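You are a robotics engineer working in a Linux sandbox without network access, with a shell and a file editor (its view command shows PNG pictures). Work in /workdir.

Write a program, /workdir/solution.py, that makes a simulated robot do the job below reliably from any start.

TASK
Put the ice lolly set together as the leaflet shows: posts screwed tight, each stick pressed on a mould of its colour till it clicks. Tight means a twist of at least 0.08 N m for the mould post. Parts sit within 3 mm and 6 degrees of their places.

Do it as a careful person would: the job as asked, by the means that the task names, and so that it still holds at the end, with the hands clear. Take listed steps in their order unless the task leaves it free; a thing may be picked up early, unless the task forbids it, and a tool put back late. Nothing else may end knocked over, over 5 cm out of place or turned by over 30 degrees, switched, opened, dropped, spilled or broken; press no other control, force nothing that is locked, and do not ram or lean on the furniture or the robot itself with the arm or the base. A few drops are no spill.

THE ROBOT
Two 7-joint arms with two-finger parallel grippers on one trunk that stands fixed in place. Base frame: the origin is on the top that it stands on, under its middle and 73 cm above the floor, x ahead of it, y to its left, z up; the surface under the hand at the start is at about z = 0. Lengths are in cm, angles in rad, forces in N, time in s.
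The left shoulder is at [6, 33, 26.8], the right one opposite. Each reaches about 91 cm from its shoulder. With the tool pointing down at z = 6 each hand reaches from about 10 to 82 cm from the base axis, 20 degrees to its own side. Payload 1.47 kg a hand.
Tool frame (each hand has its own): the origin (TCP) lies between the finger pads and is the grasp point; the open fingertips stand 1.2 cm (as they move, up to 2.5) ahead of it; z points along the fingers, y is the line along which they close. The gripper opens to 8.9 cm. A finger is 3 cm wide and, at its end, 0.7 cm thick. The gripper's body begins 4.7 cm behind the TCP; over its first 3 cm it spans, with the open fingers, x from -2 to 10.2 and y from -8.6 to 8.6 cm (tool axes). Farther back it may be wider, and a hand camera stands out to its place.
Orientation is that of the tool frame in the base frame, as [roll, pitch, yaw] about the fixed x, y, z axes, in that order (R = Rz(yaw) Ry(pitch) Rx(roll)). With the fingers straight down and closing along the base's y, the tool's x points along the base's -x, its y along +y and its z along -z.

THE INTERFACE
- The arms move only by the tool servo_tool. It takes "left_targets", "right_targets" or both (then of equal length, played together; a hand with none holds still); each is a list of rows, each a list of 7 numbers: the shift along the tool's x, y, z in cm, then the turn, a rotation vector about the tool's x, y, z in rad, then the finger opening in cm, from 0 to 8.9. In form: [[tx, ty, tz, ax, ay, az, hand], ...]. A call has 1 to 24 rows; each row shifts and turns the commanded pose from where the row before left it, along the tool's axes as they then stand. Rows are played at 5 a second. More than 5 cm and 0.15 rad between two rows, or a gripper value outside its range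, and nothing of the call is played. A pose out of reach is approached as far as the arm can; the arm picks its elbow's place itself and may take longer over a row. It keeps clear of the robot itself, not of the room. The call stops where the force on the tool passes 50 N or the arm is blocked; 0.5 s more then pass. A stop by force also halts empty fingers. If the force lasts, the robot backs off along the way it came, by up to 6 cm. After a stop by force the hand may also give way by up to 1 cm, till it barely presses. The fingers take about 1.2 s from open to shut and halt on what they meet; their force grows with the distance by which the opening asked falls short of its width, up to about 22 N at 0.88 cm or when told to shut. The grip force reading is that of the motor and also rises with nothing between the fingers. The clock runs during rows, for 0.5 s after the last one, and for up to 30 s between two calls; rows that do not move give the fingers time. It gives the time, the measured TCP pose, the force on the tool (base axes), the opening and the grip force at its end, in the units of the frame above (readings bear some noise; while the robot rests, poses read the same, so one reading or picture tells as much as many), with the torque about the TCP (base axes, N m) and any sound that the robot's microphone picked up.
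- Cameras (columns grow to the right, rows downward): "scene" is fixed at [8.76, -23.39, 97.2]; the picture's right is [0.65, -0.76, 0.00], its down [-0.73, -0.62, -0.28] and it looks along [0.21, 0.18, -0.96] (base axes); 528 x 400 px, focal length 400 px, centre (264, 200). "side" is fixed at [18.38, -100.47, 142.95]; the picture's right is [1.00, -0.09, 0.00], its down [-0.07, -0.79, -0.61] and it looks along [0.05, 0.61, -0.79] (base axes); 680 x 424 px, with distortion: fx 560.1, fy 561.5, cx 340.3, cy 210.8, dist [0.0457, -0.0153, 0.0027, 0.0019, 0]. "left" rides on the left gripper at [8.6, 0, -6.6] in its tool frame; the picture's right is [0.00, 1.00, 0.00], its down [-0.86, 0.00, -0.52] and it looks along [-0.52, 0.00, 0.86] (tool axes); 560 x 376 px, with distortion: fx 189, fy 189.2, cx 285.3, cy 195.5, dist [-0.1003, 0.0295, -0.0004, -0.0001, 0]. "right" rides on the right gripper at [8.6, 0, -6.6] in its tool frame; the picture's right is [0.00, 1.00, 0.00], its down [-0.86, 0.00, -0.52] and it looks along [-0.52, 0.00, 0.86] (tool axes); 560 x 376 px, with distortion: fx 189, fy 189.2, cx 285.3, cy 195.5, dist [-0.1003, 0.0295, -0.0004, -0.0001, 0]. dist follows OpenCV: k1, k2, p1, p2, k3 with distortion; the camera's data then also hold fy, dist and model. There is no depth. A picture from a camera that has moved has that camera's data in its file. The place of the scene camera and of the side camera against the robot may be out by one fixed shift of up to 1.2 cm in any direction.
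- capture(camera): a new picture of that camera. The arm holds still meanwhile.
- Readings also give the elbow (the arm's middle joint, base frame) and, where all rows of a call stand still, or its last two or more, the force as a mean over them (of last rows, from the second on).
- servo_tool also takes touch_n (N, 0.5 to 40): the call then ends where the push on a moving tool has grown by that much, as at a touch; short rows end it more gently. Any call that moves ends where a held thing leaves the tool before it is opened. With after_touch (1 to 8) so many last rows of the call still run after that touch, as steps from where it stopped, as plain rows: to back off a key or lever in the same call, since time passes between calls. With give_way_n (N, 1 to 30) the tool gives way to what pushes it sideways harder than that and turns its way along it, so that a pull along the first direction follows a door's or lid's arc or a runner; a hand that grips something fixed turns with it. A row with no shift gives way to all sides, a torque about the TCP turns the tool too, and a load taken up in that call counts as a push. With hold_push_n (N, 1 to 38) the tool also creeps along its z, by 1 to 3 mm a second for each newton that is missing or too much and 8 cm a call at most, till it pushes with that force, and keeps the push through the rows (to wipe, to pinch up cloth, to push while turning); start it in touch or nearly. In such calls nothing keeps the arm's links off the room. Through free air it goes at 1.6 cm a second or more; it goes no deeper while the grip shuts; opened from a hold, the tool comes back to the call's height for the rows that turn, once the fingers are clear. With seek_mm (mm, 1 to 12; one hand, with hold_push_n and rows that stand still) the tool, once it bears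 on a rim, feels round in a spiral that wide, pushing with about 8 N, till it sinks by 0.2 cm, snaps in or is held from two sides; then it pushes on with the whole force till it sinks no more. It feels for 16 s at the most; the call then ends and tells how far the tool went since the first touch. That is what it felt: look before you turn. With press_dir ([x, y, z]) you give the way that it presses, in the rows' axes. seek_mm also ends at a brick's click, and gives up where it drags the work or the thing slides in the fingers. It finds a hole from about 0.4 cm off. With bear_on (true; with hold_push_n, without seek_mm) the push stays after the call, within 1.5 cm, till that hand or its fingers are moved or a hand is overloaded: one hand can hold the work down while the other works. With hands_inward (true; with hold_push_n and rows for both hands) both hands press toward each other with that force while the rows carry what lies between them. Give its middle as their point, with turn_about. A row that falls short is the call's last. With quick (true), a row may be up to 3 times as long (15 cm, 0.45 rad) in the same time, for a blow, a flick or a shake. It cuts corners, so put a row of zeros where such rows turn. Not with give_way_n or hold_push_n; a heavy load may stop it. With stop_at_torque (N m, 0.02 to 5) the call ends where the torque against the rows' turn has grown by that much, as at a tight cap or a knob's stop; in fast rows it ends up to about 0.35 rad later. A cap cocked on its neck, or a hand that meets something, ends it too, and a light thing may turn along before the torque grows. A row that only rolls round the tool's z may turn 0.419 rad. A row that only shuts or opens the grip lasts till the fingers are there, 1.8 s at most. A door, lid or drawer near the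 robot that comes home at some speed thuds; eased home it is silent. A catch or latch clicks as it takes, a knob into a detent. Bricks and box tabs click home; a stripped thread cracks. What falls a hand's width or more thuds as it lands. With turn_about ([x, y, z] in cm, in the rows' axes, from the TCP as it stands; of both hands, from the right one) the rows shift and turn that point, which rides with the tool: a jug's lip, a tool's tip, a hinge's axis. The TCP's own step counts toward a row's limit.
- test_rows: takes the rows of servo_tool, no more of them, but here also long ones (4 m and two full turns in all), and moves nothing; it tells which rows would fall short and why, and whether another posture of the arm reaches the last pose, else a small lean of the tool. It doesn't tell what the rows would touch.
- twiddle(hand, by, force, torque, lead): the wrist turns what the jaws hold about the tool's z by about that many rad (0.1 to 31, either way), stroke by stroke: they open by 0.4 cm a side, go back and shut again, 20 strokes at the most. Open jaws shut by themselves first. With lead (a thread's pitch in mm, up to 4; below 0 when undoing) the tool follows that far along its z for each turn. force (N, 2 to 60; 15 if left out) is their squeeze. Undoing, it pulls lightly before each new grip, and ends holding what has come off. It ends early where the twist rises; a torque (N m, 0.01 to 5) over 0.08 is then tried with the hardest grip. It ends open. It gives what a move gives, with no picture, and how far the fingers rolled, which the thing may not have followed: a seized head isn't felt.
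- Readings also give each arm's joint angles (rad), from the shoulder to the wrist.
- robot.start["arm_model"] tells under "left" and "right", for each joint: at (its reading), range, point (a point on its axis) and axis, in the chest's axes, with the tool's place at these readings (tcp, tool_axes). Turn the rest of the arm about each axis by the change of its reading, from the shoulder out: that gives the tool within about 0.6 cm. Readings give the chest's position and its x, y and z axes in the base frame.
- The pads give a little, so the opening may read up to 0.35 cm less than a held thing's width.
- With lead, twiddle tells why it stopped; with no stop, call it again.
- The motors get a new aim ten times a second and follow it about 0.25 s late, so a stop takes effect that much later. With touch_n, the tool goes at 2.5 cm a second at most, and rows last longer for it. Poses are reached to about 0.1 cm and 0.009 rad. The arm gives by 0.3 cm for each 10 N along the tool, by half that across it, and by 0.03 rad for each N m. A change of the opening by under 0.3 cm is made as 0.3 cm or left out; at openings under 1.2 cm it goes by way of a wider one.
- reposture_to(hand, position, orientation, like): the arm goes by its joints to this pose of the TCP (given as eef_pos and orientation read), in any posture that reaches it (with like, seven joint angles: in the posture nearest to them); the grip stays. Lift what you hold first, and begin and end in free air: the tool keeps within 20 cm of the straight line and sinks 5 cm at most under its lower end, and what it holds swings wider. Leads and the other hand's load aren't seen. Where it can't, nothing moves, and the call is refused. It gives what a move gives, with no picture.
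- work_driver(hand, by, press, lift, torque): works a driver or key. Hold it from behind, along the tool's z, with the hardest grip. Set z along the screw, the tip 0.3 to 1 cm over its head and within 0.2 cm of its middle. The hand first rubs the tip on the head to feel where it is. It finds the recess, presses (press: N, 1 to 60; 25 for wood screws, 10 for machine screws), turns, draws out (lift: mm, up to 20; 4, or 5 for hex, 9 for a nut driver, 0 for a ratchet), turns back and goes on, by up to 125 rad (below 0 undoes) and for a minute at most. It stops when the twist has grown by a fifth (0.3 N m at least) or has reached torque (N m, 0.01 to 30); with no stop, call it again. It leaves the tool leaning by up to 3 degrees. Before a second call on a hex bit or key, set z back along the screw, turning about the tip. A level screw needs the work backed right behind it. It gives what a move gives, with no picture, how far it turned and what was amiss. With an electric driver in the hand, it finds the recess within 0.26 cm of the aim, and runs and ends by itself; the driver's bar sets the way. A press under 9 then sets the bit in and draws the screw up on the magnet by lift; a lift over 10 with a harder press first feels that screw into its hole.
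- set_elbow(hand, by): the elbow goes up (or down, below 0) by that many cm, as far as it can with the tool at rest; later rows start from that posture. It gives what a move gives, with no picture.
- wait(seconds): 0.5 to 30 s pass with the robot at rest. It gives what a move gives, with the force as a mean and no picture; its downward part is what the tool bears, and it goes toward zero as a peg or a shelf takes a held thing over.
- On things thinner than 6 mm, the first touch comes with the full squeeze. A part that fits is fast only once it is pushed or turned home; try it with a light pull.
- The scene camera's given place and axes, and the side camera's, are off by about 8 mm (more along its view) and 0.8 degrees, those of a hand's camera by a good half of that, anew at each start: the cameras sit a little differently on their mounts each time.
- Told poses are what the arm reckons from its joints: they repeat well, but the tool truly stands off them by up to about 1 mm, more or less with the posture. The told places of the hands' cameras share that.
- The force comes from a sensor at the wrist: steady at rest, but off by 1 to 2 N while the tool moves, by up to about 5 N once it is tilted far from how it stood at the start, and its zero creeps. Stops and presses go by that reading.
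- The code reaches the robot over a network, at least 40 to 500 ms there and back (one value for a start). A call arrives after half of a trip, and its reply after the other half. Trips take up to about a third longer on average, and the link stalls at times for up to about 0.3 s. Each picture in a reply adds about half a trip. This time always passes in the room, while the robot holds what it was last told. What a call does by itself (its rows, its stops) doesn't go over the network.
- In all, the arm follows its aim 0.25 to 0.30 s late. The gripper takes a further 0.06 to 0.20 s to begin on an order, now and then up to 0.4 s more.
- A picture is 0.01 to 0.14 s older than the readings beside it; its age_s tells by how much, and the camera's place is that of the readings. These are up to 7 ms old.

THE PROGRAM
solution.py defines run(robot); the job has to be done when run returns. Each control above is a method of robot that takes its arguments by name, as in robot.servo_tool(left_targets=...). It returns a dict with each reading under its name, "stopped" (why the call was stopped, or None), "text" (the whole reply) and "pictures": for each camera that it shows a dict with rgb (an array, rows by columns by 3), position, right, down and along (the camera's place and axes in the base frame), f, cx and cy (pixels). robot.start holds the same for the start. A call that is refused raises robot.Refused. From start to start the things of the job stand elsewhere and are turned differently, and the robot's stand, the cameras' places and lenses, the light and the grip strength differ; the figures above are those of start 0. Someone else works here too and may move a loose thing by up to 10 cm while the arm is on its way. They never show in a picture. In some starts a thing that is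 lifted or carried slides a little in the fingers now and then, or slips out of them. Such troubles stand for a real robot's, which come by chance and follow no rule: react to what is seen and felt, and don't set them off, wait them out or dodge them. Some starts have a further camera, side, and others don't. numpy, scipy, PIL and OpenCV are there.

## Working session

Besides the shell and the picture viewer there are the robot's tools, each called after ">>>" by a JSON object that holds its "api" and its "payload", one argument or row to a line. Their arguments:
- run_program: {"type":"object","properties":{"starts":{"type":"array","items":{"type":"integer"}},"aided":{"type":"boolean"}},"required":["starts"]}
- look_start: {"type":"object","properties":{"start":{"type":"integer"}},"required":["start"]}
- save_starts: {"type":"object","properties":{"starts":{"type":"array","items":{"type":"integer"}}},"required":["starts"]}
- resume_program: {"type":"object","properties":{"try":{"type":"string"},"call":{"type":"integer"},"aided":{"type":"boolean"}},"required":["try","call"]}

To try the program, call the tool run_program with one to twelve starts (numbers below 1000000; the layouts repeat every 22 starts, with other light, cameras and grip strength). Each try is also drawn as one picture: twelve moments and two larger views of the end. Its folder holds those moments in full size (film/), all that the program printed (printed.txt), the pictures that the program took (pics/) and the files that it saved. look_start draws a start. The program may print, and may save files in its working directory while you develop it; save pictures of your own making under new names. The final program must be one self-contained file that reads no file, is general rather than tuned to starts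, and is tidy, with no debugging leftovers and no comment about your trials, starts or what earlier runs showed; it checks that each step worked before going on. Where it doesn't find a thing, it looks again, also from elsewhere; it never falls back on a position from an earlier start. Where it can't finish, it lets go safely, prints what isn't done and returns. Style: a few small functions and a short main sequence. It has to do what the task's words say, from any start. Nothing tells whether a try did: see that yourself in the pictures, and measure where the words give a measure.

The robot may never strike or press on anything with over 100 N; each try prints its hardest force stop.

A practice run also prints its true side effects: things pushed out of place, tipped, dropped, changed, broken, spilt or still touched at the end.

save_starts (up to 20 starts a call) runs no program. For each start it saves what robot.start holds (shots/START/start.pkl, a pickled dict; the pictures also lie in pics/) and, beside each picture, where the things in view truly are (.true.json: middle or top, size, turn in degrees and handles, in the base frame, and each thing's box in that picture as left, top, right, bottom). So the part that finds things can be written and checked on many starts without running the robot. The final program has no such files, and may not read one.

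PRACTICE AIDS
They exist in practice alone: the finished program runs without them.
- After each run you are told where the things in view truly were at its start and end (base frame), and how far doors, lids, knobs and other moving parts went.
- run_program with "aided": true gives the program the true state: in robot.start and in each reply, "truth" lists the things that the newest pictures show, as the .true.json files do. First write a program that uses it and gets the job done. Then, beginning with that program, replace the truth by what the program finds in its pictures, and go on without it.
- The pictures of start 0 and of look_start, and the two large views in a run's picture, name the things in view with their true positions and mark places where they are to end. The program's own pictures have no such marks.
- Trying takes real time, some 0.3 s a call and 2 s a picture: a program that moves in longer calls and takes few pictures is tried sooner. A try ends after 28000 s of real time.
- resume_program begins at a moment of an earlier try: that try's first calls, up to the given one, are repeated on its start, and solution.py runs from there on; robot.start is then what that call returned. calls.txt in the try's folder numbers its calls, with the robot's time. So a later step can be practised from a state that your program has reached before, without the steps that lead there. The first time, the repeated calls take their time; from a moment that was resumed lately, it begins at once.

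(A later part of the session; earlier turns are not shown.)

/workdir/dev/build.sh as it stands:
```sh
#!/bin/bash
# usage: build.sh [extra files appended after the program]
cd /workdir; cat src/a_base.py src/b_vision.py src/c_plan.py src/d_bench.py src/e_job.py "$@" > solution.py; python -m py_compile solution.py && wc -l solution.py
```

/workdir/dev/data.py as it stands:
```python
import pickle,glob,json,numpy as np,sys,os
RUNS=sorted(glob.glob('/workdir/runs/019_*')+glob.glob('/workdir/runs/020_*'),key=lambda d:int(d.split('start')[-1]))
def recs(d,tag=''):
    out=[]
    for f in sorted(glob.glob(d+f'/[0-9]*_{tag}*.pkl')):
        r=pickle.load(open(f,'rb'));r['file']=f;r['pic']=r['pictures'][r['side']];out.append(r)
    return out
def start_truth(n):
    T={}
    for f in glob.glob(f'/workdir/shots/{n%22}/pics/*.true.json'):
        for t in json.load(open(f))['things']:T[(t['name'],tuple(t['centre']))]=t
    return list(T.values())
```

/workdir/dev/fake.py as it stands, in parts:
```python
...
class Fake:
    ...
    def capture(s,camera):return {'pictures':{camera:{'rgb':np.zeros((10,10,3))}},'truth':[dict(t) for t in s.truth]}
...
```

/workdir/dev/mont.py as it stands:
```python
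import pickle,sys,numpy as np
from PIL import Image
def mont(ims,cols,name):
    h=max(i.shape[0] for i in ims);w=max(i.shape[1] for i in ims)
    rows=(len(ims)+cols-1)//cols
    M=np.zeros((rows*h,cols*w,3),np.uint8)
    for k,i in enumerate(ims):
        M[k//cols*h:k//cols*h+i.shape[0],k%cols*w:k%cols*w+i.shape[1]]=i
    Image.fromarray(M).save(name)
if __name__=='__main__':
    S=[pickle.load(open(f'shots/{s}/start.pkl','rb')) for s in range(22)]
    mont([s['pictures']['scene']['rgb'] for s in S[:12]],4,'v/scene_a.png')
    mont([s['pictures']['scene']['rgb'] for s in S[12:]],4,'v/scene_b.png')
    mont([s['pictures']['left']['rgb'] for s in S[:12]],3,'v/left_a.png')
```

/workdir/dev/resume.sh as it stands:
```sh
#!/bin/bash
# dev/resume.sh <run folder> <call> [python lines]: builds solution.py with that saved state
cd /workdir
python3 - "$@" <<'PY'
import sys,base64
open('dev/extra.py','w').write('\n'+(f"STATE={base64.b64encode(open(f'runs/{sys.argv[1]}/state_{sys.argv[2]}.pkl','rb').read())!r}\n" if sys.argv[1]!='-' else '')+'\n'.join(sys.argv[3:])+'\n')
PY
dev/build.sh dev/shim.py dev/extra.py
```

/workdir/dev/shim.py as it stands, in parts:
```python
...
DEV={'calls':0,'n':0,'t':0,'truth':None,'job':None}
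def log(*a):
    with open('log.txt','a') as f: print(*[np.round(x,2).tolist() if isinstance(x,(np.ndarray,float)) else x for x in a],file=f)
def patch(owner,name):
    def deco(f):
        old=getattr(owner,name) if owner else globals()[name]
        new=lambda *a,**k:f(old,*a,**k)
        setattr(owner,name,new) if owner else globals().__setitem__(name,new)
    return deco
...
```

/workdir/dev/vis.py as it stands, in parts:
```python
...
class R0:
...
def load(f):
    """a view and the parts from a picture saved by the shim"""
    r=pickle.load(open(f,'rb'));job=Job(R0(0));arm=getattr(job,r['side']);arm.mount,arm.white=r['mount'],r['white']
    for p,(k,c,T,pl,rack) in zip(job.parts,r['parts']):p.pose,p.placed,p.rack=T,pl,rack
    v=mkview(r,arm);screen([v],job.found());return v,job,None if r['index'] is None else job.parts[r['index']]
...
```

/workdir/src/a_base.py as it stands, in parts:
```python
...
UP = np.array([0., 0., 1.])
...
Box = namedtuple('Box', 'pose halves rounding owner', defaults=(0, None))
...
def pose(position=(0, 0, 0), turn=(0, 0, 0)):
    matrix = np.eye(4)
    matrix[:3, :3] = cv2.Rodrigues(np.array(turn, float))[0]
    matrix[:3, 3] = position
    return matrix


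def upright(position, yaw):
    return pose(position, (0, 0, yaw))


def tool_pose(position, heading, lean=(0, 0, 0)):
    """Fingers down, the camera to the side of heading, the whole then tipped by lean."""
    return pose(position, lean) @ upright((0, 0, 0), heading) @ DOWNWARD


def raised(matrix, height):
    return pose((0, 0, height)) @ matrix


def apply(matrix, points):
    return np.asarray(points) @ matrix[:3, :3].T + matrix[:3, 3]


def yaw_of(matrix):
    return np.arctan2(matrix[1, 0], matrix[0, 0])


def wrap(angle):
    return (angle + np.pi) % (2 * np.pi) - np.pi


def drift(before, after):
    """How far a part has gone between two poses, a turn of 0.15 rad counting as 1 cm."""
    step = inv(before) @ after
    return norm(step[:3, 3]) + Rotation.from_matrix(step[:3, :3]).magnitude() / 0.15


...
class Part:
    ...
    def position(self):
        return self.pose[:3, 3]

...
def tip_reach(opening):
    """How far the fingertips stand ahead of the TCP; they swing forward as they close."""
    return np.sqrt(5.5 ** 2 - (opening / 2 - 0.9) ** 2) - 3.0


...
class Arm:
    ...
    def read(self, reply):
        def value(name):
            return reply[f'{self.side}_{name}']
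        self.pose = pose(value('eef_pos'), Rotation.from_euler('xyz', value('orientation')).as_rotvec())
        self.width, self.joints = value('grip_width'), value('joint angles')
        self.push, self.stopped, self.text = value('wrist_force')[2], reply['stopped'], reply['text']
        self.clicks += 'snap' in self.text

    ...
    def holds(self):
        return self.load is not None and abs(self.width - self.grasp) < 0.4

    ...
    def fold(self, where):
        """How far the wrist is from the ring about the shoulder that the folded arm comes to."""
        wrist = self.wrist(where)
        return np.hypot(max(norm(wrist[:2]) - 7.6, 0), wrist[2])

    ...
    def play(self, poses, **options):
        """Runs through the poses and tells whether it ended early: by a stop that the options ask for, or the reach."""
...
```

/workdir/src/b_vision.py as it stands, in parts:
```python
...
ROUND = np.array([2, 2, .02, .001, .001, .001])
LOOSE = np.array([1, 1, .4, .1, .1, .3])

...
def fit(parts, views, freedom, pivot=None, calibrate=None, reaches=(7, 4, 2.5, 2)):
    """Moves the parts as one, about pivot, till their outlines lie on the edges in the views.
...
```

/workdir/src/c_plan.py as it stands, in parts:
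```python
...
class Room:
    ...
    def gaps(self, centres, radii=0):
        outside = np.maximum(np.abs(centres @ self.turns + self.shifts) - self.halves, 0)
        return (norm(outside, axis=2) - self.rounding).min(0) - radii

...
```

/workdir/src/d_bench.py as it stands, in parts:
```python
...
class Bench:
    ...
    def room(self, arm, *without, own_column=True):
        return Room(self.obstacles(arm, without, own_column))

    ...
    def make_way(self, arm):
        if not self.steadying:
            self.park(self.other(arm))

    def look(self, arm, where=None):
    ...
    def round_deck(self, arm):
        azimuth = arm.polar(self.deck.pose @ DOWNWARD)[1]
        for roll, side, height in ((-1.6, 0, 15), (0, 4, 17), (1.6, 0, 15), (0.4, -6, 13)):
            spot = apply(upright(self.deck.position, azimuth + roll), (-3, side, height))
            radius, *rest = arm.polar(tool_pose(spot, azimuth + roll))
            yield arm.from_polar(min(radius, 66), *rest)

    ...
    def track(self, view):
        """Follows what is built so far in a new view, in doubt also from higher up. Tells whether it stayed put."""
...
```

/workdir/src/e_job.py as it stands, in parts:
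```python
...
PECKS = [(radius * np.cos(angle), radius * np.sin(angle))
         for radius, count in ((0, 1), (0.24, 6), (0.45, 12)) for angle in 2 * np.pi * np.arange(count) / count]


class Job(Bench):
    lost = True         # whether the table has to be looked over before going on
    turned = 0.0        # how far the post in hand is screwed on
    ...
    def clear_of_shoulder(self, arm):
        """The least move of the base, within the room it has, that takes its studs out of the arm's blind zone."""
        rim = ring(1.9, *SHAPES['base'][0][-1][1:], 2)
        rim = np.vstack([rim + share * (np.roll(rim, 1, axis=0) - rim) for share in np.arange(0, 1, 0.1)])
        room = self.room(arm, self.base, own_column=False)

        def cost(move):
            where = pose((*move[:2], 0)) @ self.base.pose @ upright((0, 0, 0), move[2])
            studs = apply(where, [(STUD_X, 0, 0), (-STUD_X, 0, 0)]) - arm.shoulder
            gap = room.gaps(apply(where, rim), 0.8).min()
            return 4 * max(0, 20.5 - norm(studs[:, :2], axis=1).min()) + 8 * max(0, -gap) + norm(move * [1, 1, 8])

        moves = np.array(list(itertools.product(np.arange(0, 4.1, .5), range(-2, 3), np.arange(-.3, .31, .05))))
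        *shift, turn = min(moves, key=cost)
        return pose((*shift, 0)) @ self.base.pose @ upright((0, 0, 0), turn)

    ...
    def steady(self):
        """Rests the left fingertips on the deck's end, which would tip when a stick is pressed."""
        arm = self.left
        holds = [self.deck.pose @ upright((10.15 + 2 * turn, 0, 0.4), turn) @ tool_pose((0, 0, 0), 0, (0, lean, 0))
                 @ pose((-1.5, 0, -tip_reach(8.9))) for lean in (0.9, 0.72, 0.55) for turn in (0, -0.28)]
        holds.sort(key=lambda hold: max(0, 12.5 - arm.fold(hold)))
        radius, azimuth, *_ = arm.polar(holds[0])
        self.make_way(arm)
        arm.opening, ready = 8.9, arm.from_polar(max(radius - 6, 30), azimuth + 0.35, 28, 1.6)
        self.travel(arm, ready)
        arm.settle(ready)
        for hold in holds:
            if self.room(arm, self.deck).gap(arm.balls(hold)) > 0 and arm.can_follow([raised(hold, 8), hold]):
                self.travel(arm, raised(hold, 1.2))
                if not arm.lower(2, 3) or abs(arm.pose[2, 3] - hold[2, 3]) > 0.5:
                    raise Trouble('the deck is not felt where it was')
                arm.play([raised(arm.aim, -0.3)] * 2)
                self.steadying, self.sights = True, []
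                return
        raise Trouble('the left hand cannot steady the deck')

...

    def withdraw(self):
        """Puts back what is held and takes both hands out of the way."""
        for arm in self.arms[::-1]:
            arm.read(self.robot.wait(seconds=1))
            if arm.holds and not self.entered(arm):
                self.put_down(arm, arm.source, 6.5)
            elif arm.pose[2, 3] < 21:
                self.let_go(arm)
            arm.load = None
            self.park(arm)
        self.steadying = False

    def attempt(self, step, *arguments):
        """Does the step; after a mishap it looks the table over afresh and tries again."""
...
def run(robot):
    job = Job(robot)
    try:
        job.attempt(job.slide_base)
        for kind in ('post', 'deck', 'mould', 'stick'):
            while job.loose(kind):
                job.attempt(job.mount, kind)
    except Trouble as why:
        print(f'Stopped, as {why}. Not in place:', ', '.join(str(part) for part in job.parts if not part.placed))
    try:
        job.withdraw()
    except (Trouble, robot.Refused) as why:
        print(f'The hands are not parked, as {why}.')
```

```bash
cd /workdir; for d in runs/03[0-9]_* runs/04[0-9]_* runs/05[7-9]_* runs/06*_*; do n=${d##*start}; l=$(grep -h '   steady' $d/log.txt 2>/dev/null | head -1); [ -n "$l" ] && echo "$((n%22)) ${d:5} $l"; done | sort -n; python - <<'E'
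import pickle
s=pickle.load(open('shots/0/start.pkl','rb'))
for j in s['arm_model']['left']['joints'] if 'joints' in s['arm_model']['left'] else [s['arm_model']['left']]: print(j)
E
```

```text
0 030_start44    steady [32.89, -0.82, 9.34, 2.41, -0.9, -0.02] 8.8 [0.398, -0.274, 0.054, 2.939, 1.621, 0.789, 0.621]
0 060_start110    steady [32.65, -0.82, 9.36, 2.4, -0.9, -0.01] 9.2 [0.387, -0.279, 0.056, 2.944, 1.604, 0.798, 0.628]
1 064_start133    steady [33.48, -0.79, 9.33, 2.5, -0.89, -0.12] 8.1 [0.377, -0.293, 0.117, 2.955, 1.772, 0.733, 0.623]
2 046_start46    steady [29.86, -0.99, 9.33, 2.41, -0.9, 0.13] 10.4 [0.457, -0.396, 0.106, 3.042, 1.567, 0.843, 0.639]
2 064_start134    steady [29.3, -1.01, 9.36, 2.49, -0.72, 0.07] 0.3 [1.525, -0.826, -1.492, 3.159, -0.892, 0.133, 2.44]
3 030_start47    steady [37.43, -1.07, 9.36, 2.74, -0.89, -0.09] 6.9 [0.735, -0.208, 0.227, 2.859, 2.225, 0.55, 0.536]
3 064_start135    steady [38.25, -1.03, 9.35, 2.62, -0.9, -0.02] 8.0 [0.709, -0.159, 0.14, 2.822, 2.028, 0.614, 0.569]
4 030_start48    steady [36.74, -0.89, 9.33, 2.27, -0.88, 0.17] 9.1 [0.531, -0.093, -0.009, 2.759, 1.489, 0.834, 0.623]
5 030_start49    steady [48.85, -1.1, 9.4, 2.71, -0.9, -0.03] 6.5 [0.979, 0.133, 0.037, 2.471, 2.178, 0.487, 0.564]
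6 030_start50    steady [51.19, -1.1, 9.27, 2.78, -0.9, -0.1] 6.3 [0.782, 0.202, 0.265, 2.377, 2.313, 0.4, 0.476]
7 046_start51    steady [45.65, -1.23, 9.31, 3.06, -0.87, -0.24] 5.9 [1.506, 0.047, -0.284, 2.555, 2.948, 0.368, 0.141]
8 037_start52    steady [60.72, -1.19, 9.34, 2.56, -0.89, 0.18] 4.9 [0.686, 0.487, 0.459, 2.037, 1.719, 0.365, 0.799]
9 030_start53    steady [39.26, -1.13, 9.35, 3.0, -0.86, -0.26] 7.0 [0.785, -0.157, 0.335, 2.786, 2.756, 0.428, 0.3]
10 046_start54    steady [60.93, -1.25, 9.36, 2.82, -0.91, -0.0] 5.7 [0.869, 0.478, 0.401, 1.99, 2.34, 0.204, 0.435]
11 063_start121    steady [29.87, -0.95, 9.34, 2.28, -0.88, 0.21] 10.1 [0.555, -0.312, -0.105, 2.976, 1.377, 0.866, 0.621]
11 064_start143    steady [28.84, -1.02, 9.4, 2.46, -0.71, 0.09] -0.1 [1.517, -0.918, -1.543, 3.142, -1.023, 0.243, 2.491]
12 042_start56    steady [58.83, -1.29, 9.34, -3.01, -0.83, -0.36] 3.6 [1.244, 0.525, 0.187, 2.356, 0.407, -0.681, 2.899]
12 057_start100    steady [58.39, -1.27, 9.32, -3.04, -0.83, -0.36] 4.8 [1.077, 0.534, 0.344, 2.368, 0.426, -0.705, 2.8]
13 037_start57    steady [49.95, -1.18, 9.38, 2.88, -0.9, -0.12] 6.1 [1.028, 0.159, 0.12, 2.419, 2.52, 0.384, 0.387]
13 046_start57    steady [49.23, -1.19, 9.38, 2.93, -0.89, -0.15] 6.4 [1.089, 0.14, 0.08, 2.44, 2.63, 0.37, 0.325]
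13 057_start101    steady [49.92, -1.17, 9.31, 2.88, -0.9, -0.12] 4.8 [1.03, 0.159, 0.106, 2.419, 2.513, 0.384, 0.391]
14 030_start58    steady [31.91, -0.76, 9.34, 2.42, -0.89, -0.09] 10.2 [0.372, -0.318, 0.012, 2.979, 1.623, 0.77, 0.623]
14 057_start102    steady [32.51, -0.78, 9.32, 2.45, -0.9, -0.09] 9.2 [0.37, -0.304, 0.059, 2.969, 1.677, 0.77, 0.621]
15 030_start59    steady [40.2, -1.05, 9.34, 2.86, -0.88, -0.21] 6.5 [0.909, -0.117, 0.087, 2.758, 2.491, 0.457, 0.394]
15 057_start103    steady [40.28, -1.05, 9.32, 2.83, -0.88, -0.2] 7.5 [0.911, -0.112, 0.066, 2.758, 2.447, 0.475, 0.403]
16 057_start104    steady [36.15, -1.18, 9.33, 3.01, -0.88, -0.23] 8.5 [0.59, -0.323, 0.663, 2.908, 2.719, 0.469, 0.485]
16 064_start126    steady [37.66, -1.14, 9.32, 2.61, -0.9, 0.09] 7.1 [0.892, -0.169, 0.054, 2.838, 2.002, 0.623, 0.559]
17 057_start105    steady [32.52, -0.75, 9.29, 1.76, -0.77, 0.48] 10.2 [0.155, 0.033, 0.086, 2.604, 0.965, 1.133, 0.539]
18 030_start62    steady [39.46, -1.14, 9.29, 2.89, -0.89, -0.17] 7.1 [0.853, -0.145, 0.243, 2.786, 2.555, 0.459, 0.38]
19 030_start63    steady [29.7, -0.96, 9.32, 2.43, -0.89, 0.09] 10.0 [1.527, -1.11, -1.908, 3.089, -1.229, 0.258, 2.375]
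19 060_start107    steady [30.28, -0.93, 9.32, 2.3, -0.89, 0.18] 10.0 [0.51, -0.309, -0.065, 2.972, 1.419, 0.859, 0.621]
19 064_start129    steady [30.23, -0.94, 9.29, 2.36, -0.89, 0.14] 10.5 [0.576, -0.346, -0.086, 3.004, 1.482, 0.81, 0.628]
20 060_start108    steady [30.63, -0.74, 9.34, 1.86, -0.81, 0.39] 9.8 [0.173, -0.068, 0.026, 2.719, 1.025, 1.093, 0.538]
21 030_start65    steady [40.09, -1.04, 9.33, 2.56, -0.91, 0.05] 6.0 [0.864, -0.082, -0.033, 2.747, 1.93, 0.639, 0.576]
21 060_start109    steady [39.77, -1.04, 9.35, 2.55, -0.9, 0.05] 8.0 [0.866, -0.093, -0.03, 2.758, 1.925, 0.635, 0.579]
{'at': [0.77632, -0.31817, -0.1398, 2.08148, -0.04416, 1.37497, -2.48866], 'range': [[-3.05433, 3.05433], [-2.02458, 2.05949], [-3.05433, 3.05433], [-0.05236, 3.15905], [-3.05433, 3.05433], [-1.65806, 3.10669], [-3.05433, 3.05433]], 'point': [[6.0, 33.0, 0.0], [6.0, 33.0, 0.0], [-0.54, 39.42, 27.83], [3.49, 36.49, 29.46], [31.6, 15.46, 30.41], [31.6, 15.46, 30.41], [37.65, 10.84, 20.72]], 'axis': [[0.0, 0.0, -1.0], [0.7007, 0.7135, 0.0], [0.2232, -0.2192, -0.9498], [0.5994, 0.7992, -0.0436], [-0.7797, 0.5954, 0.1939], [0.6069, 0.7948, -0.0003], [-0.0004, 0.0006, 1.0]], 'slides': [False, False, False, False, False, False, False], 'tcp': [37.65, 10.83, 5.74], 'tool_axes': [[-1.0, -0.0009, -0.0004], [-0.0009, 1.0, -0.0006], [0.0004, -0.0006, -1.0]]}
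```

```bash
cd /workdir; cat > dev/twist.txt <<'E'
@patch(Job,'press')
def _(old,s,arm,stick,seat):
    old(s,arm,stick,seat)
    def show(tag):
        tr=arm.robot.capture(camera=arm.side)['truth'];mid=arm.pose[:3,3]
        m=min([t for t in tr if t['name']=='lolly mould'],key=lambda t:norm(mid[:2]-t['centre'][:2]));k=min([t for t in tr if t['name']=='lolly stick'],key=lambda t:norm(mid[:2]-t['centre'][:2]))
        b=[t for t in tr if t['name']=='mould base'][0];d=[t for t in tr if t['name']=='mould deck'][0]
        log('TW',tag,'mould',m['centre'],m['yaw'],m['tilt'],'stick',k['centre'],k['yaw'],'base',b['centre'],b['yaw'],'deck',d['centre'],d['yaw'],float(np.degrees(yaw_of(arm.pose))))
    a0=arm.pose;show(0)
    for t in (.04,.08,.12,.16,.2,.1,0,-.04,-.08,-.12,-.16,-.2,-.1,0):
        arm.play([a0@pose(turn=(0,0,t))]*2);show(t)
E
dev/resume.sh 063_start121 356 "ONLY=1" "$(cat dev/twist.txt)"
```

```text
1415 solution.py
```

>>> {"api": "resume_program", "payload": {
  "try": "063_start121",
  "call": 356,
  "aided": true
}}

```text
start 121: the program ran to its end; ended at 578 s after 48 calls; force stops 0; side effects: none; picture: runs/065_start121/film.png
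truly, at the start (base frame, cm): mould base middle [22.1, -0.4, 1.0], turned -89.0 degrees; mould deck middle [41.3, -2.5, 2.2], turned -79.0 degrees; lolly mould middle [23.4, 19.2, 4.8], turned -99.0 degrees; lolly mould middle [30.7, 27.2, 4.8], turned -99.0 degrees; lolly mould middle [24.8, 28.1, 4.8], turned -99.0 degrees; lolly mould middle [35.2, 17.4, 4.8], turned -99.0 degrees; lolly mould middle [36.6, 26.3, 4.8], turned -99.0 degrees; lolly mould middle [29.3, 18.3, 4.8], turned -99.0 degrees; mould post middle [47.4, 13.4, 3.7], turned 79.0 degrees; mould post middle [42.1, -20.0, 3.7], turned 121.0 degrees; lolly stick middle [32.6, -21.8, 5.9], turned -79.0 degrees; lolly stick middle [28.5, -31.7, 5.9], turned -79.0 degrees; lolly stick middle [34.4, -30.6, 5.9], turned -79.0 degrees; lolly stick middle [20.9, -24.0, 5.9], turned -79.0 degrees; lolly stick middle [22.6, -32.9, 5.9], turned -79.0 degrees; lolly stick middle [26.8, -22.9, 5.9], turned -79.0 degrees
truly, at the end (base frame, cm): mould base middle [23.9, -0.7, 1.0], turned -87.0 degrees; mould deck middle [23.9, -0.7, 7.2], turned -87.0 degrees; lolly mould middle [26.2, 5.0, 5.6], turned -87.0 degrees; lolly mould middle [20.9, 4.7, 5.6], turned -87.0 degrees; lolly mould middle [26.5, -0.5, 5.6], turned -87.0 degrees; lolly mould middle [21.3, -0.9, 5.6], turned -87.0 degrees; lolly mould middle [21.6, -6.5, 5.6], turned -90.0 degrees; lolly mould middle [26.7, -6.3, 5.6], turned -87.0 degrees; mould post middle [23.4, 9.2, 4.5], turned 51.0 degrees; mould post middle [24.4, -10.6, 4.5], turned 155.0 degrees; lolly stick middle [32.6, -21.8, 5.9], turned -79.0 degrees; lolly stick middle [20.9, 4.6, 9.3], turned -87.0 degrees; lolly stick middle [34.4, -30.6, 5.9], turned -79.0 degrees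; lolly stick middle [21.3, -0.8, 9.3], turned 92.0 degrees; lolly stick middle [26.7, -6.3, 9.3], turned -87.0 degrees; lolly stick middle [21.6, -6.5, 9.3], turned -87.0 degrees
```

```bash
cd /workdir; grep TW runs/065_start121/log.txt
```

```text
TW 0 mould [21.7, -6.4, 5.6] -88.0 1 stick [21.6, -6.5, 9.3] -87.0 base [23.9, -0.7, 1.0] -87.0 deck [23.9, -0.7, 7.2] -87.0 92.7
TW 0.04 mould [21.6, -6.5, 5.6] -90.0 1 stick [21.6, -6.6, 9.3] -89.0 base [23.9, -0.7, 1.0] -87.0 deck [23.9, -0.7, 7.2] -87.0 90.7
TW 0.08 mould [21.6, -6.5, 5.6] -92.0 1 stick [21.6, -6.6, 9.3] -92.0 base [23.9, -0.7, 1.0] -87.0 deck [23.9, -0.7, 7.2] -87.0 88.46
TW 0.12 mould [21.6, -6.5, 5.6] -94.0 0 stick [21.6, -6.6, 9.3] -94.0 base [23.9, -0.7, 1.0] -87.0 deck [23.9, -0.7, 7.2] -87.0 86.0
TW 0.16 mould [21.6, -6.5, 5.6] -96.0 0 stick [21.6, -6.6, 9.3] -96.0 base [23.9, -0.7, 1.0] -87.0 deck [23.9, -0.7, 7.2] -87.0 84.0
TW 0.2 mould [21.6, -6.5, 5.6] -96.0 0 stick [21.6, -6.6, 9.3] -98.0 base [23.9, -0.7, 1.0] -87.0 deck [23.9, -0.7, 7.2] -87.0 81.59
TW 0.1 mould [21.6, -6.5, 5.6] -90.0 0 stick [21.6, -6.6, 9.3] -93.0 base [23.9, -0.7, 1.0] -87.0 deck [23.9, -0.7, 7.2] -87.0 87.2
TW 0 mould [21.6, -6.5, 5.6] -84.0 0 stick [21.6, -6.6, 9.3] -87.0 base [23.9, -0.7, 1.0] -87.0 deck [23.9, -0.7, 7.2] -87.0 92.82
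TW -0.04 mould [21.6, -6.5, 5.6] -82.0 0 stick [21.6, -6.6, 9.3] -85.0 base [23.9, -0.7, 1.0] -87.0 deck [23.9, -0.7, 7.2] -87.0 95.11
TW -0.08 mould [21.6, -6.5, 5.6] -80.0 1 stick [21.6, -6.6, 9.3] -82.0 base [23.9, -0.7, 1.0] -87.0 deck [23.9, -0.7, 7.2] -87.0 97.52
TW -0.12 mould [21.6, -6.5, 5.6] -78.0 0 stick [21.6, -6.6, 9.3] -80.0 base [23.9, -0.7, 1.0] -87.0 deck [23.9, -0.7, 7.2] -87.0 99.69
TW -0.16 mould [21.6, -6.5, 5.6] -78.0 0 stick [21.6, -6.6, 9.3] -78.0 base [23.9, -0.7, 1.0] -87.0 deck [23.9, -0.7, 7.2] -87.0 101.99
TW -0.2 mould [21.6, -6.5, 5.6] -78.0 0 stick [21.6, -6.6, 9.3] -76.0 base [23.9, -0.7, 1.0] -87.0 deck [23.9, -0.7, 7.2] -87.0 104.28
TW -0.1 mould [21.6, -6.5, 5.6] -84.0 0 stick [21.6, -6.5, 9.3] -81.0 base [23.9, -0.7, 1.0] -87.0 deck [23.9, -0.7, 7.2] -87.0 98.72
TW 0 mould [21.6, -6.5, 5.6] -90.0 0 stick [21.6, -6.5, 9.3] -87.0 base [23.9, -0.7, 1.0] -87.0 deck [23.9, -0.7, 7.2] -87.0 93.11
```

```bash
cd /workdir; cat > dev/yaws3.py <<'E'
import pickle,glob,sys,numpy as np
for d in sorted(sum((glob.glob(f'runs/{a}_*') for a in sys.argv[1:]),[])):
    fs=sorted(f for f in glob.glob(d+'/*.pkl') if 'state' not in f)
    prev={};sticks=set()
    plans=[l.strip() for l in open(d+'/log.txt') if l.startswith('  plan') and 'stick' in l]
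    for f in fs:
        r=pickle.load(open(f,'rb'));tr=r['truth'] or []
        b=[t for t in tr if t['name']=='mould deck' and abs(t['centre'][2]-7.2)<.2]
        if not b:continue
        b=b[0];c,s=np.cos(np.radians(b['yaw'])),np.sin(np.radians(b['yaw']))
        if s<0:c,s=-c,-s
        def slot(p):
            v=np.array(p)[:2]-b['centre'][:2];x,y=c*v[0]+s*v[1],-s*v[0]+c*v[1]
            if abs(x)<8 and abs(y)<4:return (round(x/5.6),round(y/2.6))
        for t in tr:
            k=slot(t['centre'])
            if t['name']=='lolly mould' and k and t['centre'][2]<5.8:
                e=(t['yaw']-b['yaw']+90)%180-90
                if abs(e-prev.get(k,0))>=2 and abs(e)>=2 or abs(e)>=3>abs(prev.get(k,0)):
                    print(d[5:],int(d.split('start')[1])%22,f.split('/')[-1],k,prev.get(k),'->',e,'hand',r['side'],slot(r['tool'][:3,3]),'n sticks',sum(p[3] for p in r['parts'] if p[0]=='stick'))
                prev[k]=e
E
python dev/yaws3.py 030 036 037 046 057 059 060 062 063 064
```

```text
030_start47 3 054_finish.pkl (0, 1) 0.0 -> 3.0 hand right (1, 1) n sticks 5
030_start48 4 042_finish.pkl (1, 1) 0.0 -> 2.0 hand right (-1, -1) n sticks 1
030_start48 4 042_finish.pkl (0, 1) 0.0 -> 3.0 hand right (-1, -1) n sticks 1
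030_start48 4 042_finish.pkl (-1, 1) -1.0 -> 3.0 hand right (-1, -1) n sticks 1
030_start50 6 058_finish.pkl (0, 1) 0.0 -> -2.0 hand right (0, 1) n sticks 6
030_start53 9 048_finish.pkl (-1, 1) 1.0 -> 3.0 hand right (-1, 1) n sticks 3
030_start58 14 042_finish.pkl (-1, 1) 0.0 -> -4.0 hand right (-1, -1) n sticks 1
030_start58 14 051_finish.pkl (-1, 1) -4.0 -> -2.0 hand right (-1, 1) n sticks 4
030_start58 14 054_finish.pkl (-1, 1) -2.0 -> -3.0 hand right (0, 1) n sticks 5
030_start62 18 080_survey.pkl (1, 1) 1.0 -> 3.0 hand left None n sticks 4
030_start63 19 057_finish.pkl (1, -1) 1.0 -> 3.0 hand right (0, 1) n sticks 6
037_start57 13 084_finish.pkl (1, 1) 0.0 -> 2.0 hand right (-1, -1) n sticks 3
037_start57 13 084_finish.pkl (0, 1) 0.0 -> 3.0 hand right (-1, -1) n sticks 3
037_start57 13 084_finish.pkl (0, -1) 0.0 -> 3.0 hand right (-1, -1) n sticks 3
037_start57 13 103_finish.pkl (1, 1) 2.0 -> 3.0 hand right (0, -1) n sticks 6
046_start46 2 042_finish.pkl (-1, 1) 0.0 -> 3.0 hand right (-1, -1) n sticks 1
046_start54 10 043_finish.pkl (-1, 1) 1.0 -> -2.0 hand right (0, 1) n sticks 1
046_start54 10 043_finish.pkl (-1, -1) 0.0 -> 2.0 hand right (0, 1) n sticks 1
046_start54 10 046_finish.pkl (0, -1) 0.0 -> -2.0 hand right (-1, 1) n sticks 2
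046_start54 10 046_finish.pkl (-1, -1) 2.0 -> -2.0 hand right (-1, 1) n sticks 2
046_start54 10 049_finish.pkl (0, -1) -2.0 -> -3.0 hand right (1, -1) n sticks 3
046_start54 10 050_approach.pkl (1, 1) 1.0 -> -3.0 hand right None n sticks 3
046_start57 13 050_finish.pkl (-1, 1) -1.0 -> -4.0 hand right (-1, 1) n sticks 3
057_start100 12 055_finish.pkl (0, -1) 2.0 -> 3.0 hand right (-1, -1) n sticks 4
057_start100 12 058_finish.pkl (0, -1) 2.0 -> 3.0 hand right (1, -1) n sticks 5
057_start101 13 046_finish.pkl (0, -1) -1.0 -> -3.0 hand right (-1, -1) n sticks 2
057_start103 15 056_finish.pkl (1, -1) 0.0 -> 3.0 hand right (1, 1) n sticks 5
057_start105 17 062_finish.pkl (0, 1) 0.0 -> 3.0 hand right (1, -1) n sticks 6
060_start108 20 086_survey.pkl (0, -1) -2.0 -> -3.0 hand left None n sticks 0
064_start129 19 051_finish.pkl (-1, 1) 0.0 -> 2.0 hand right (1, -1) n sticks 4
064_start133 1 024_finish.pkl (0, -1) None -> 2.0 hand left (0, -1) n sticks 0
064_start134 2 057_line_up.pkl (1, -1) 2.0 -> 3.0 hand right (1, -1) n sticks 1
064_start134 2 070_finish.pkl (1, -1) 0.0 -> 4.0 hand right (1, 1) n sticks 6
064_start135 3 051_finish.pkl (1, -1) 0.0 -> 2.0 hand right (1, -1) n sticks 4
064_start143 11 048_finish.pkl (1, -1) 0.0 -> 2.0 hand right (1, -1) n sticks 3
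064_start143 11 054_finish.pkl (1, 1) 0.0 -> 2.0 hand right (0, 1) n sticks 5
064_start143 11 057_line_up.pkl (1, -1) 2.0 -> 3.0 hand right (1, 1) n sticks 5
```

```bash
cd /workdir; cat dev/surv.py; cat dev/s3.py | head -30; grep -h SLIDE runs/057*/log.txt runs/060*/log.txt runs/046*/log.txt runs/030*/log.txt | awk '{print}' | head -50
```

```text
exec(open('/workdir/dev/vis.py').read())
import glob
def survey_views(run,first,job):
    vs=[]
    for k in range(first,first+12):
        r=pickle.load(open(f'/workdir/runs/{run}/{k:03d}_survey.pkl','rb'));arm=getattr(job,r['side']);arm.mount,arm.white=r['mount'],r['white'];vs.append(mkview(r,arm))
    return vs
def surveys(run):
    fs=sorted(glob.glob(f'/workdir/runs/{run}/*_survey.pkl'));ns=[int(f.split('/')[-1][:3]) for f in fs][4:] if '000_survey' in fs[0] else [int(f.split('/')[-1][:3]) for f in fs]
    return ns[::12]
def state_before(run):
    return sorted(int(f.split('_')[-1][:-4]) for f in glob.glob(f'/workdir/runs/{run}/state_*.pkl'))
def falls(part,views):
    out=[]
    for v in views:
        _,px,n=v.outline(part)
        if len(px):out.append(v.fall(part.colour,px[None]-1.8*n,px[None]+1.8*n)[0])
    return np.concatenate(out) if out else np.zeros(1)
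def inside(part,views):
    out=[]
    for v in views:
        P=apply(part.pose,[(0,0,z) for z in np.linspace(1,5.5,8)]);px=v.project(P);k=v.shows(px)&~v.room.hides(v.eye[:3,3],P,part)
        out+=list(sample(v.map(part.colour),px[None])[0][k])
    return np.mean(out) if out else 0
exec(open('/workdir/dev/surv.py').read())
seen=set()
for d in sorted(glob.glob('/workdir/runs/0[34]*'))[::-1]:
    fs=sorted(glob.glob(d+'/0*.pkl'))[:13]
    if len(fs)<13 or 'calibrate' not in fs[11] or d.split('start')[1] in seen:continue
    seen.add(d.split('start')[1]);n=int(d.split('start')[1])
    job=Job(R0(0));R=[pickle.load(open(f,'rb')) for f in fs];later=[pickle.load(open(f,'rb')) for f in sorted(glob.glob(d+'/0*.pkl'))[12:]]
    for r in later:a=getattr(job,r['side']);a.mount,a.white=r['mount'],r['white']
    if len({r['side'] for r in later})<2:continue
    views=[mkview(r,getattr(job,r['side'])) for r in R[:12]];job.deck.pose=R[12]['parts'][1][2];job.centre=job.deck.position;screen(views,[job.deck])
    job.find_all(views);T=start_truth(n)
    e=[norm(err(p,T)[:2]) for p in job.parts];print(d[-11:],'max err %.2f'%max(e),[str(p) for p,x in zip(job.parts,e) if x>.8],flush=True)
  SLIDE [23.14, -33.73, 0.01] 119.63 -> [26.14, -32.73] 102.44
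  SLIDE [24.71, -33.04, 0.03] 112.14 -> [25.71, -32.04] 100.68
  SLIDE [25.47, -32.62, 0.04] 109.04 -> [26.47, -32.62] 103.31
  SLIDE [22.59, -23.27, 0.0] 80.31 -> [25.59, -23.27] 97.49
  SLIDE [25.33, -23.19, 0.01] 93.03 -> [25.83, -23.19] 95.9
  SLIDE [29.4, 0.46, 0.01] 87.84 -> [29.4, 0.46] 87.84
  SLIDE [27.53, -11.74, 0.01] 97.26 -> [27.53, -11.74] 97.26
  SLIDE [21.86, -10.25, 0.0] 97.86 -> [21.86, -10.25] 97.86
  SLIDE [24.64, 2.42, 0.02] 56.16 -> [24.64, 2.42] 56.16
  SLIDE [24.22, -0.77, 0.01] 90.66 -> [24.22, -0.77] 90.66
  SLIDE [23.85, 2.95, 0.01] 59.83 -> [23.85, 2.95] 59.83
  SLIDE [24.47, -11.44, 0.01] 80.41 -> [24.47, -11.44] 80.41
  SLIDE [27.9, -0.82, 0.0] 85.13 -> [27.9, -0.82] 85.13
  SLIDE [29.61, -0.72, 0.02] 92.45 -> [29.61, -0.72] 92.45
  SLIDE [22.73, -0.89, 0.01] 93.05 -> [22.73, -0.89] 93.05
  SLIDE [22.67, -20.99, 0.01] 94.68 -> [23.67, -20.99] 106.14
  SLIDE [23.66, -20.89, 0.03] 101.85 -> [24.16, -20.89] 104.71
  SLIDE [22.48, -35.28, 0.0] 85.84 -> [23.98, -34.28] 85.84
  SLIDE [23.74, -34.52, 0.01] 85.97 -> [23.74, -34.52] 85.97
  SLIDE [22.67, -23.32, 0.01] 80.66 -> [25.17, -23.32] 97.85
  SLIDE [24.79, -23.23, 0.03] 91.57 -> [25.29, -23.23] 97.3
  SLIDE [27.8, -0.89, 0.01] 85.16 -> [27.8, -0.89] 85.16
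  SLIDE [24.0, -10.38, 0.01] 93.03 -> [24.0, -10.38] 93.03
  SLIDE [25.95, -5.5, 0.01] 75.83 -> [25.95, -5.5] 75.83
  SLIDE [26.49, -20.81, 0.02] 86.11 -> [26.99, -20.81] 88.98
  SLIDE [29.37, -23.51, 0.02] 89.73 -> [29.37, -23.51] 89.73
  SLIDE [24.73, -11.98, 0.0] 99.88 -> [24.73, -11.98] 99.88
  SLIDE [29.38, 0.52, 0.01] 87.98 -> [29.38, 0.52] 87.98
  SLIDE [27.52, -11.57, 0.01] 97.27 -> [27.52, -11.57] 97.27
  SLIDE [24.44, -12.54, 0.01] 95.29 -> [24.44, -12.54] 95.29
  SLIDE [24.27, -0.9, 0.01] 90.53 -> [24.27, -0.9] 90.53
  SLIDE [24.66, -11.47, 0.02] 80.64 -> [24.66, -11.47] 80.64
```

```bash
cd /workdir; cat dev/vis.py | head -40; cat > dev/s15.py <<'E'
exec(open('/workdir/dev/surv.py').read())
seen={}
for d in sorted(glob.glob('/workdir/runs/0[3-6]*'))[::-1]:
    n=int(d.split('start')[1])%22
    fs=sorted(glob.glob(d+'/state_*.pkl'),key=lambda f:int(f.split('_')[-1][:-4]))
    if not fs or n in seen:continue
    st,arms=pickle.load(open(fs[0],'rb'))
    if sum(p['placed'] for p in st['parts'])>1:continue
    s=Job(R0(0))
    for p,dd in zip(s.parts,st.pop('parts')):p.__dict__.update(dd)
    for k in('furniture','neighbour'):st[k]=[Box(*b) for b in st[k]]
    if 'leaflet_foot' not in st:del st['furniture'][0];st['leaflet_foot']=st['centre']*[1,1,0]+[7.5,0,0]
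    s.__dict__.update(st);s.pending=None
    seen[n]=s
hold=raised(upright((10.15, 0, 0.4), 0) @ tool_pose((0, 0, 0), 0, (0, .9, 0)) @ pose((-1.5, 0, -tip_reach(8.9))),7)
for n,s in sorted(seen.items()):
    arm = min(s.arms, key=lambda arm: norm(s.base.position - arm.shoulder))
    g=s.clear_of_shoulder(arm)
    print(n,arm.side,s.base.position[:2].round(1),round(np.degrees(yaw_of(s.base.pose))),'fold %.1f'%s.left.fold(s.base.pose@hold),'->',g[:2,3].round(1),round(np.degrees(yaw_of(g))),'fold %.1f'%s.left.fold(g@hold),'drift %.1f'%drift(s.base.pose,g))
E
python dev/s15.py
```

```text
import sys,time;sys.path.insert(0,'/workdir/dev')
for f in('a_base','b_vision','c_plan','d_bench','e_job'):exec(compile(open(f'/workdir/src/{f}.py').read(),f,'exec'))
from data import *
from mont import mont
np.set_printoptions(precision=2,suppress=True,linewidth=200)
NAMES={'base':'mould base','deck':'mould deck','post':'mould post','mould':'lolly mould','stick':'lolly stick'}
HALF={'base':.95,'deck':.2,'post':3.7,'mould':4.2,'stick':5.1}
class R0:
    def __init__(s,n):s.start=pickle.load(open(f'/workdir/shots/{n%22}/start.pkl','rb'));s.start.setdefault('stopped',None)
def mkview(r,arm):
    b=hand_balls(min(r['width'],8.9))[:-2];b=np.c_[apply(r['tool'],b[:,:3]),b[:,3]]
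    if r.get('hands') is not None:b=np.vstack([b,r['hands']])
    v=View(arm,r['pic'],b);v.r=r;return v
def err(part,truth):
    mid=apply(part.pose,(0,0,HALF[part.kind]));t=min([t for t in truth if t['name']==NAMES[part.kind]],key=lambda t:norm(mid-t['centre']))
    return np.r_[mid-t['centre'],0 if part.kind=='post' else np.degrees(wrap(2*(yaw_of(part.pose)-np.radians(t['yaw'])))/2)]
def draw(v,parts,sc=4,size=50,shade=None):
    p=parts[0];c=v.project(p.points()).mean(0).round().astype(int);x0,y0=np.clip(c-size,0,[560-2*size,376-2*size])
    im=v.picture['rgb'] if shade is None else np.repeat((v.map(p.colour).clip(0,1)*255).astype(np.uint8)[...,None],3,2)
    im=(255*(im[y0:y0+2*size,x0:x0+2*size]/255.)**.7).astype(np.uint8);im=cv2.resize(im,None,fx=sc,fy=sc,interpolation=cv2.INTER_CUBIC)
    for p in parts:
        for q in v.outline(p)[1]:cv2.circle(im,tuple(((q-[x0,y0]+.5)*sc).astype(int).tolist()),1,(0,255,255),-1)
    return im
def load(f):
    """a view and the parts from a picture saved by the shim"""
    r=pickle.load(open(f,'rb'));job=Job(R0(0));arm=getattr(job,r['side']);arm.mount,arm.white=r['mount'],r['white']
    for p,(k,c,T,pl,rack) in zip(job.parts,r['parts']):p.pose,p.placed,p.rack=T,pl,rack
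    v=mkview(r,arm);screen([v],job.found());return v,job,None if r['index'] is None else job.parts[r['index']]
def from_state(run,call):
    st,arms=pickle.load(open(f'/workdir/runs/{run}/state_{call}.pkl','rb'));s=Job(R0(0))
    for p,d in zip(s.parts,st.pop('parts')):p.__dict__.update(d)
    for k in('furniture','neighbour'):st[k]=[Box(*b) for b in st[k]]
    if 'leaflet_foot' not in st:del st['furniture'][0];st['leaflet_foot']=st['centre']*[1,1,0]+[7.5,0,0]
    st['pending']=st['pending'] and (s.parts[st['pending'][0]],st['pending'][1]);s.__dict__.update(st)
    for a,d in zip(s.arms,arms):a.__dict__.update(d)
    return s
0 right [27.9 -0.8] 85 fold 17.3 -> [27.9 -0.8] 85 fold 17.3 drift 0.0
1 right [29.7 -0.7] 92 fold 15.4 -> [29.7 -0.7] 92 fold 15.4 drift 0.0
2 right [22.7 -0.8] 93 fold 8.5 -> [22.7 -0.8] 93 fold 8.5 drift 0.0
3 right [ 24.1 -10.4] 93 fold 14.4 -> [ 24.1 -10.4] 93 fold 14.4 drift 0.0
4 right [25.9 -5.4] 76 fold 21.4 -> [25.9 -5.4] 76 fold 21.4 drift 0.0
5 right [ 26.5 -20.8] 86 fold 25.7 -> [ 26.5 -20.8] 89 fold 24.6 drift 0.3
6 right [ 29.4 -23.4] 90 fold 28.2 -> [ 29.4 -23.4] 90 fold 28.2 drift 0.0
7 right [ 23.7 -20.9] 102 fold 20.1 -> [ 24.2 -20.9] 105 fold 20.0 drift 0.8
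8 right [ 25.2 -32.7] 82 fold 35.8 -> [ 25.2 -32.7] 85 fold 34.9 drift 0.3
9 right [ 24.8 -11.9] 100 fold 13.5 -> [ 24.8 -11.9] 100 fold 13.5 drift 0.0
10 right [ 24.5 -33.6] 89 fold 34.0 -> [ 24.5 -33.6] 89 fold 34.0 drift 0.0
11 right [22.1 -0.4] 90 fold 9.0 -> [22.1 -0.4] 90 fold 9.0 drift 0.0
12 right [ 26.4 -32.5] 106 fold 31.6 -> [ 26.4 -32.5] 103 fold 31.7 drift 0.3
13 right [ 25.3 -23.2] 93 fold 24.6 -> [ 25.8 -23.2] 96 fold 24.2 drift 0.8
14 left [29.4  0.5] 88 fold 17.2 -> [29.4  0.5] 88 fold 17.2 drift 0.0
15 right [ 27.5 -11.7] 97 fold 16.1 -> [ 27.5 -11.7] 97 fold 16.1 drift 0.0
16 right [ 21.9 -10.5] 98 fold 11.2 -> [ 21.9 -10.5] 98 fold 11.2 drift 0.0
17 left [24.6  2.4] 56 fold 28.1 -> [24.6  2.4] 56 fold 28.1 drift 0.0
18 right [ 24.5 -12.7] 95 fold 15.2 -> [ 24.5 -12.7] 95 fold 15.2 drift 0.0
19 right [24.3 -0.8] 90 fold 11.2 -> [24.3 -0.8] 90 fold 11.2 drift 0.0
20 left [23.8  3. ] 60 fold 25.5 -> [23.8  3. ] 60 fold 25.5 drift 0.0
21 right [ 24.5 -11.4] 80 fold 20.5 -> [ 24.5 -11.4] 80 fold 20.5 drift 0.0
```

```bash
cd /workdir; python - <<'E'
import re
p='src/e_job.py';s=open(p).read()
s=s.replace('''         for radius, count in ((0, 1), (0.24, 6), (0.45, 12)) for angle in 2 * np.pi * np.arange(count) / count]
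''','''         for radius, count in ((0, 1), (0.24, 6), (0.45, 12)) for angle in 2 * np.pi * np.arange(count) / count]
# Tool poses, in the base's frame, that rest both open fingertips on the deck's left end; the flattest come first.
DECK_HOLDS = [upright((10.15 + 2 * turn, 0, 7.4), turn) @ tool_pose((0, 0, 0), 0, (0, lean, 0))
              @ pose((-1.5, 0, -tip_reach(8.9))) for lean in (0.9, 0.72, 0.55) for turn in (0, -0.28)]
''')
s=s.replace('''        holds = [self.deck.pose @ upright((10.15 + 2 * turn, 0, 0.4), turn) @ tool_pose((0, 0, 0), 0, (0, lean, 0))
                 @ pose((-1.5, 0, -tip_reach(8.9))) for lean in (0.9, 0.72, 0.55) for turn in (0, -0.28)]
        holds.sort(key=lambda hold: max(0, 12.5 - arm.fold(hold)))
''','''        holds = sorted((self.base.pose @ hold for hold in DECK_HOLDS), key=lambda hold: max(0, 12.5 - arm.fold(hold)))
''')
s=s.replace('''        """The least move of the base, within the room it has, that takes its studs out of the arm's blind zone."""''',
'''        """The least move of the base, within the room it has, that spares both arms a pose folded too tightly."""''')
s=s.replace('''            gap = room.gaps(apply(where, rim), 0.8).min()
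            return 4 * max(0, 20.5 - norm(studs[:, :2], axis=1).min()) + 8 * max(0, -gap) + norm(move * [1, 1, 8])
''','''            excess = [20.5 - norm(studs[:, :2], axis=1).min(), 14 - self.left.fold(where @ DECK_HOLDS[0]),
                      -room.gaps(apply(where, rim), 0.8).min()]
            return np.maximum(excess, 0) @ [4, 0.7, 8] + norm(move * [1, 1, 8])
''')
s=s.replace('''    def withdraw(self):
''','''    def crooked(self, limit):
        """Looks the whole set over, and returns the sticks that, with their moulds, are turned by over the limit."""
        arm = min(self.arms, key=lambda arm: abs(norm((self.base.position - arm.shoulder)[:2]) - 40))
        self.make_way(arm)
        views, found = [self.look(arm, where) for where in self.round_deck(arm)], []
        for view in views:
            self.track(view)
        for stick in [part for part in self.parts if part.kind == 'stick']:
            mould = min(self.parts, key=lambda part: norm(part.position - stick.position + 2.8 * UP))
            fit([stick, mould], views, IN_SLOT, reaches=(3, 2, 2))
            turn = wrap(2 * (yaw_of(stick.pose) - yaw_of(self.base.pose))) / 2
            found += [(stick, mould, turn)] * int(abs(turn) > limit)
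        return found

    def straighten(self):
        """A click shakes the other moulds; any that has turned in its slot is turned back by its stick."""
        self.withdraw()
        self.crooked(0.05)

    def withdraw(self):
''')
s=s.replace('''                job.attempt(job.mount, kind)
''','''                job.attempt(job.mount, kind)
        job.attempt(job.straighten)
''')
open(p,'w').write(s)
p='src/b_vision.py';s=open(p).read()
s=s.replace('''LOOSE = np''','''IN_SLOT = np.array([.1, .1, .02, .001, .001, .1])
LOOSE = np''')
open(p,'w').write(s)
E
python dev/s15.py | awk '$NF>0.1'
cat >> dev/shim.py <<'E'

@patch(Job,'crooked')
def _(old,s,limit):
    r=old(s,limit)
    tr=DEV['truth'];b=[t for t in tr if t['name']=='mould base'][0];out=[]
    for p in s.parts:
        if p.kind=='stick':
            rel=lambda name:(min([t for t in tr if t['name']==name],key=lambda t:norm(p.position[:2]-t['centre'][:2]))['yaw']-b['yaw']+90)%180-90
            out.append(f"{np.degrees(wrap(2*(yaw_of(p.pose)-yaw_of(s.base.pose)))/2):+.1f}({rel('lolly stick'):+.0f},{rel('lolly mould'):+.0f})")
    log('  CROOKED',len(r),*out);return r

# TWIST = [rad, ...]: each stick is twisted by that much after its click
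@patch(Job,'press')
def _(old,s,arm,stick,seat):
    old(s,arm,stick,seat)
    if globals().get('TWIST'):arm.play([arm.pose@pose(turn=(0,0,TWIST.pop(0)))]*3)
E
dev/resume.sh 063_start121 356 "TWIST=[.13,-.07,-.12]"
```

```text
2 right [22.7 -0.8] 93 fold 8.5 -> [22.7 -0.8] 81 fold 14.1 drift 1.3
5 right [ 26.5 -20.8] 86 fold 25.7 -> [ 26.5 -20.8] 89 fold 24.6 drift 0.3
7 right [ 23.7 -20.9] 102 fold 20.1 -> [ 24.2 -20.9] 105 fold 20.0 drift 0.8
8 right [ 25.2 -32.7] 82 fold 35.8 -> [ 25.2 -32.7] 85 fold 34.9 drift 0.3
11 right [22.1 -0.4] 90 fold 9.0 -> [22.6 -0.4] 82 fold 13.8 drift 1.5
12 right [ 26.4 -32.5] 106 fold 31.6 -> [ 26.4 -32.5] 103 fold 31.7 drift 0.3
13 right [ 25.3 -23.2] 93 fold 24.6 -> [ 25.8 -23.2] 96 fold 24.2 drift 0.8
16 right [ 21.9 -10.5] 98 fold 11.2 -> [ 22.4 -10.5] 89 fold 14.4 drift 1.5
19 right [24.3 -0.8] 90 fold 11.2 -> [24.3 -0.8] 85 fold 14.1 drift 0.7
1443 solution.py
```

>>> {"api": "resume_program", "payload": {
  "try": "063_start121",
  "call": 356,
  "aided": true
}}

```text
start 121: the program ran to its end; ended at 676 s after 87 calls; force stops 0; side effects: none; picture: runs/066_start121/film.png
truly, at the start (base frame, cm): mould base middle [22.1, -0.4, 1.0], turned -89.0 degrees; mould deck middle [41.3, -2.5, 2.2], turned -79.0 degrees; lolly mould middle [23.4, 19.2, 4.8], turned -99.0 degrees; lolly mould middle [30.7, 27.2, 4.8], turned -99.0 degrees; lolly mould middle [24.8, 28.1, 4.8], turned -99.0 degrees; lolly mould middle [35.2, 17.4, 4.8], turned -99.0 degrees; lolly mould middle [36.6, 26.3, 4.8], turned -99.0 degrees; lolly mould middle [29.3, 18.3, 4.8], turned -99.0 degrees; mould post middle [47.4, 13.4, 3.7], turned 79.0 degrees; mould post middle [42.1, -20.0, 3.7], turned 121.0 degrees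; lolly stick middle [32.6, -21.8, 5.9], turned -79.0 degrees; lolly stick middle [28.5, -31.7, 5.9], turned -79.0 degrees; lolly stick middle [34.4, -30.6, 5.9], turned -79.0 degrees; lolly stick middle [20.9, -24.0, 5.9], turned -79.0 degrees; lolly stick middle [22.6, -32.9, 5.9], turned -79.0 degrees; lolly stick middle [26.8, -22.9, 5.9], turned -79.0 degrees
truly, at the end (base frame, cm): mould base middle [23.8, -0.7, 1.0], turned -87.0 degrees; mould deck middle [23.8, -0.8, 7.2], turned -87.0 degrees; lolly mould middle [26.1, 4.9, 5.6], turned -80.0 degrees; lolly mould middle [20.8, 4.6, 5.6], turned -87.0 degrees; lolly mould middle [26.4, -0.7, 5.6], turned -83.0 degrees; lolly mould middle [21.3, -1.0, 5.6], turned -87.0 degrees; lolly mould middle [21.4, -6.5, 5.6], turned -92.0 degrees; lolly mould middle [26.6, -6.3, 5.6], turned -87.0 degrees; mould post middle [23.4, 9.2, 4.5], turned 51.0 degrees; mould post middle [24.3, -10.6, 4.5], turned 155.0 degrees; lolly stick middle [26.1, 5.0, 9.4], turned -80.0 degrees; lolly stick middle [20.9, 4.6, 9.3], turned -87.0 degrees; lolly stick middle [26.4, -0.8, 9.3], turned -82.0 degrees; lolly stick middle [21.3, -0.9, 9.3], turned 93.0 degrees; lolly stick middle [26.6, -6.3, 9.3], turned -87.0 degrees; lolly stick middle [21.4, -6.6, 9.3], turned -93.0 degrees
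```

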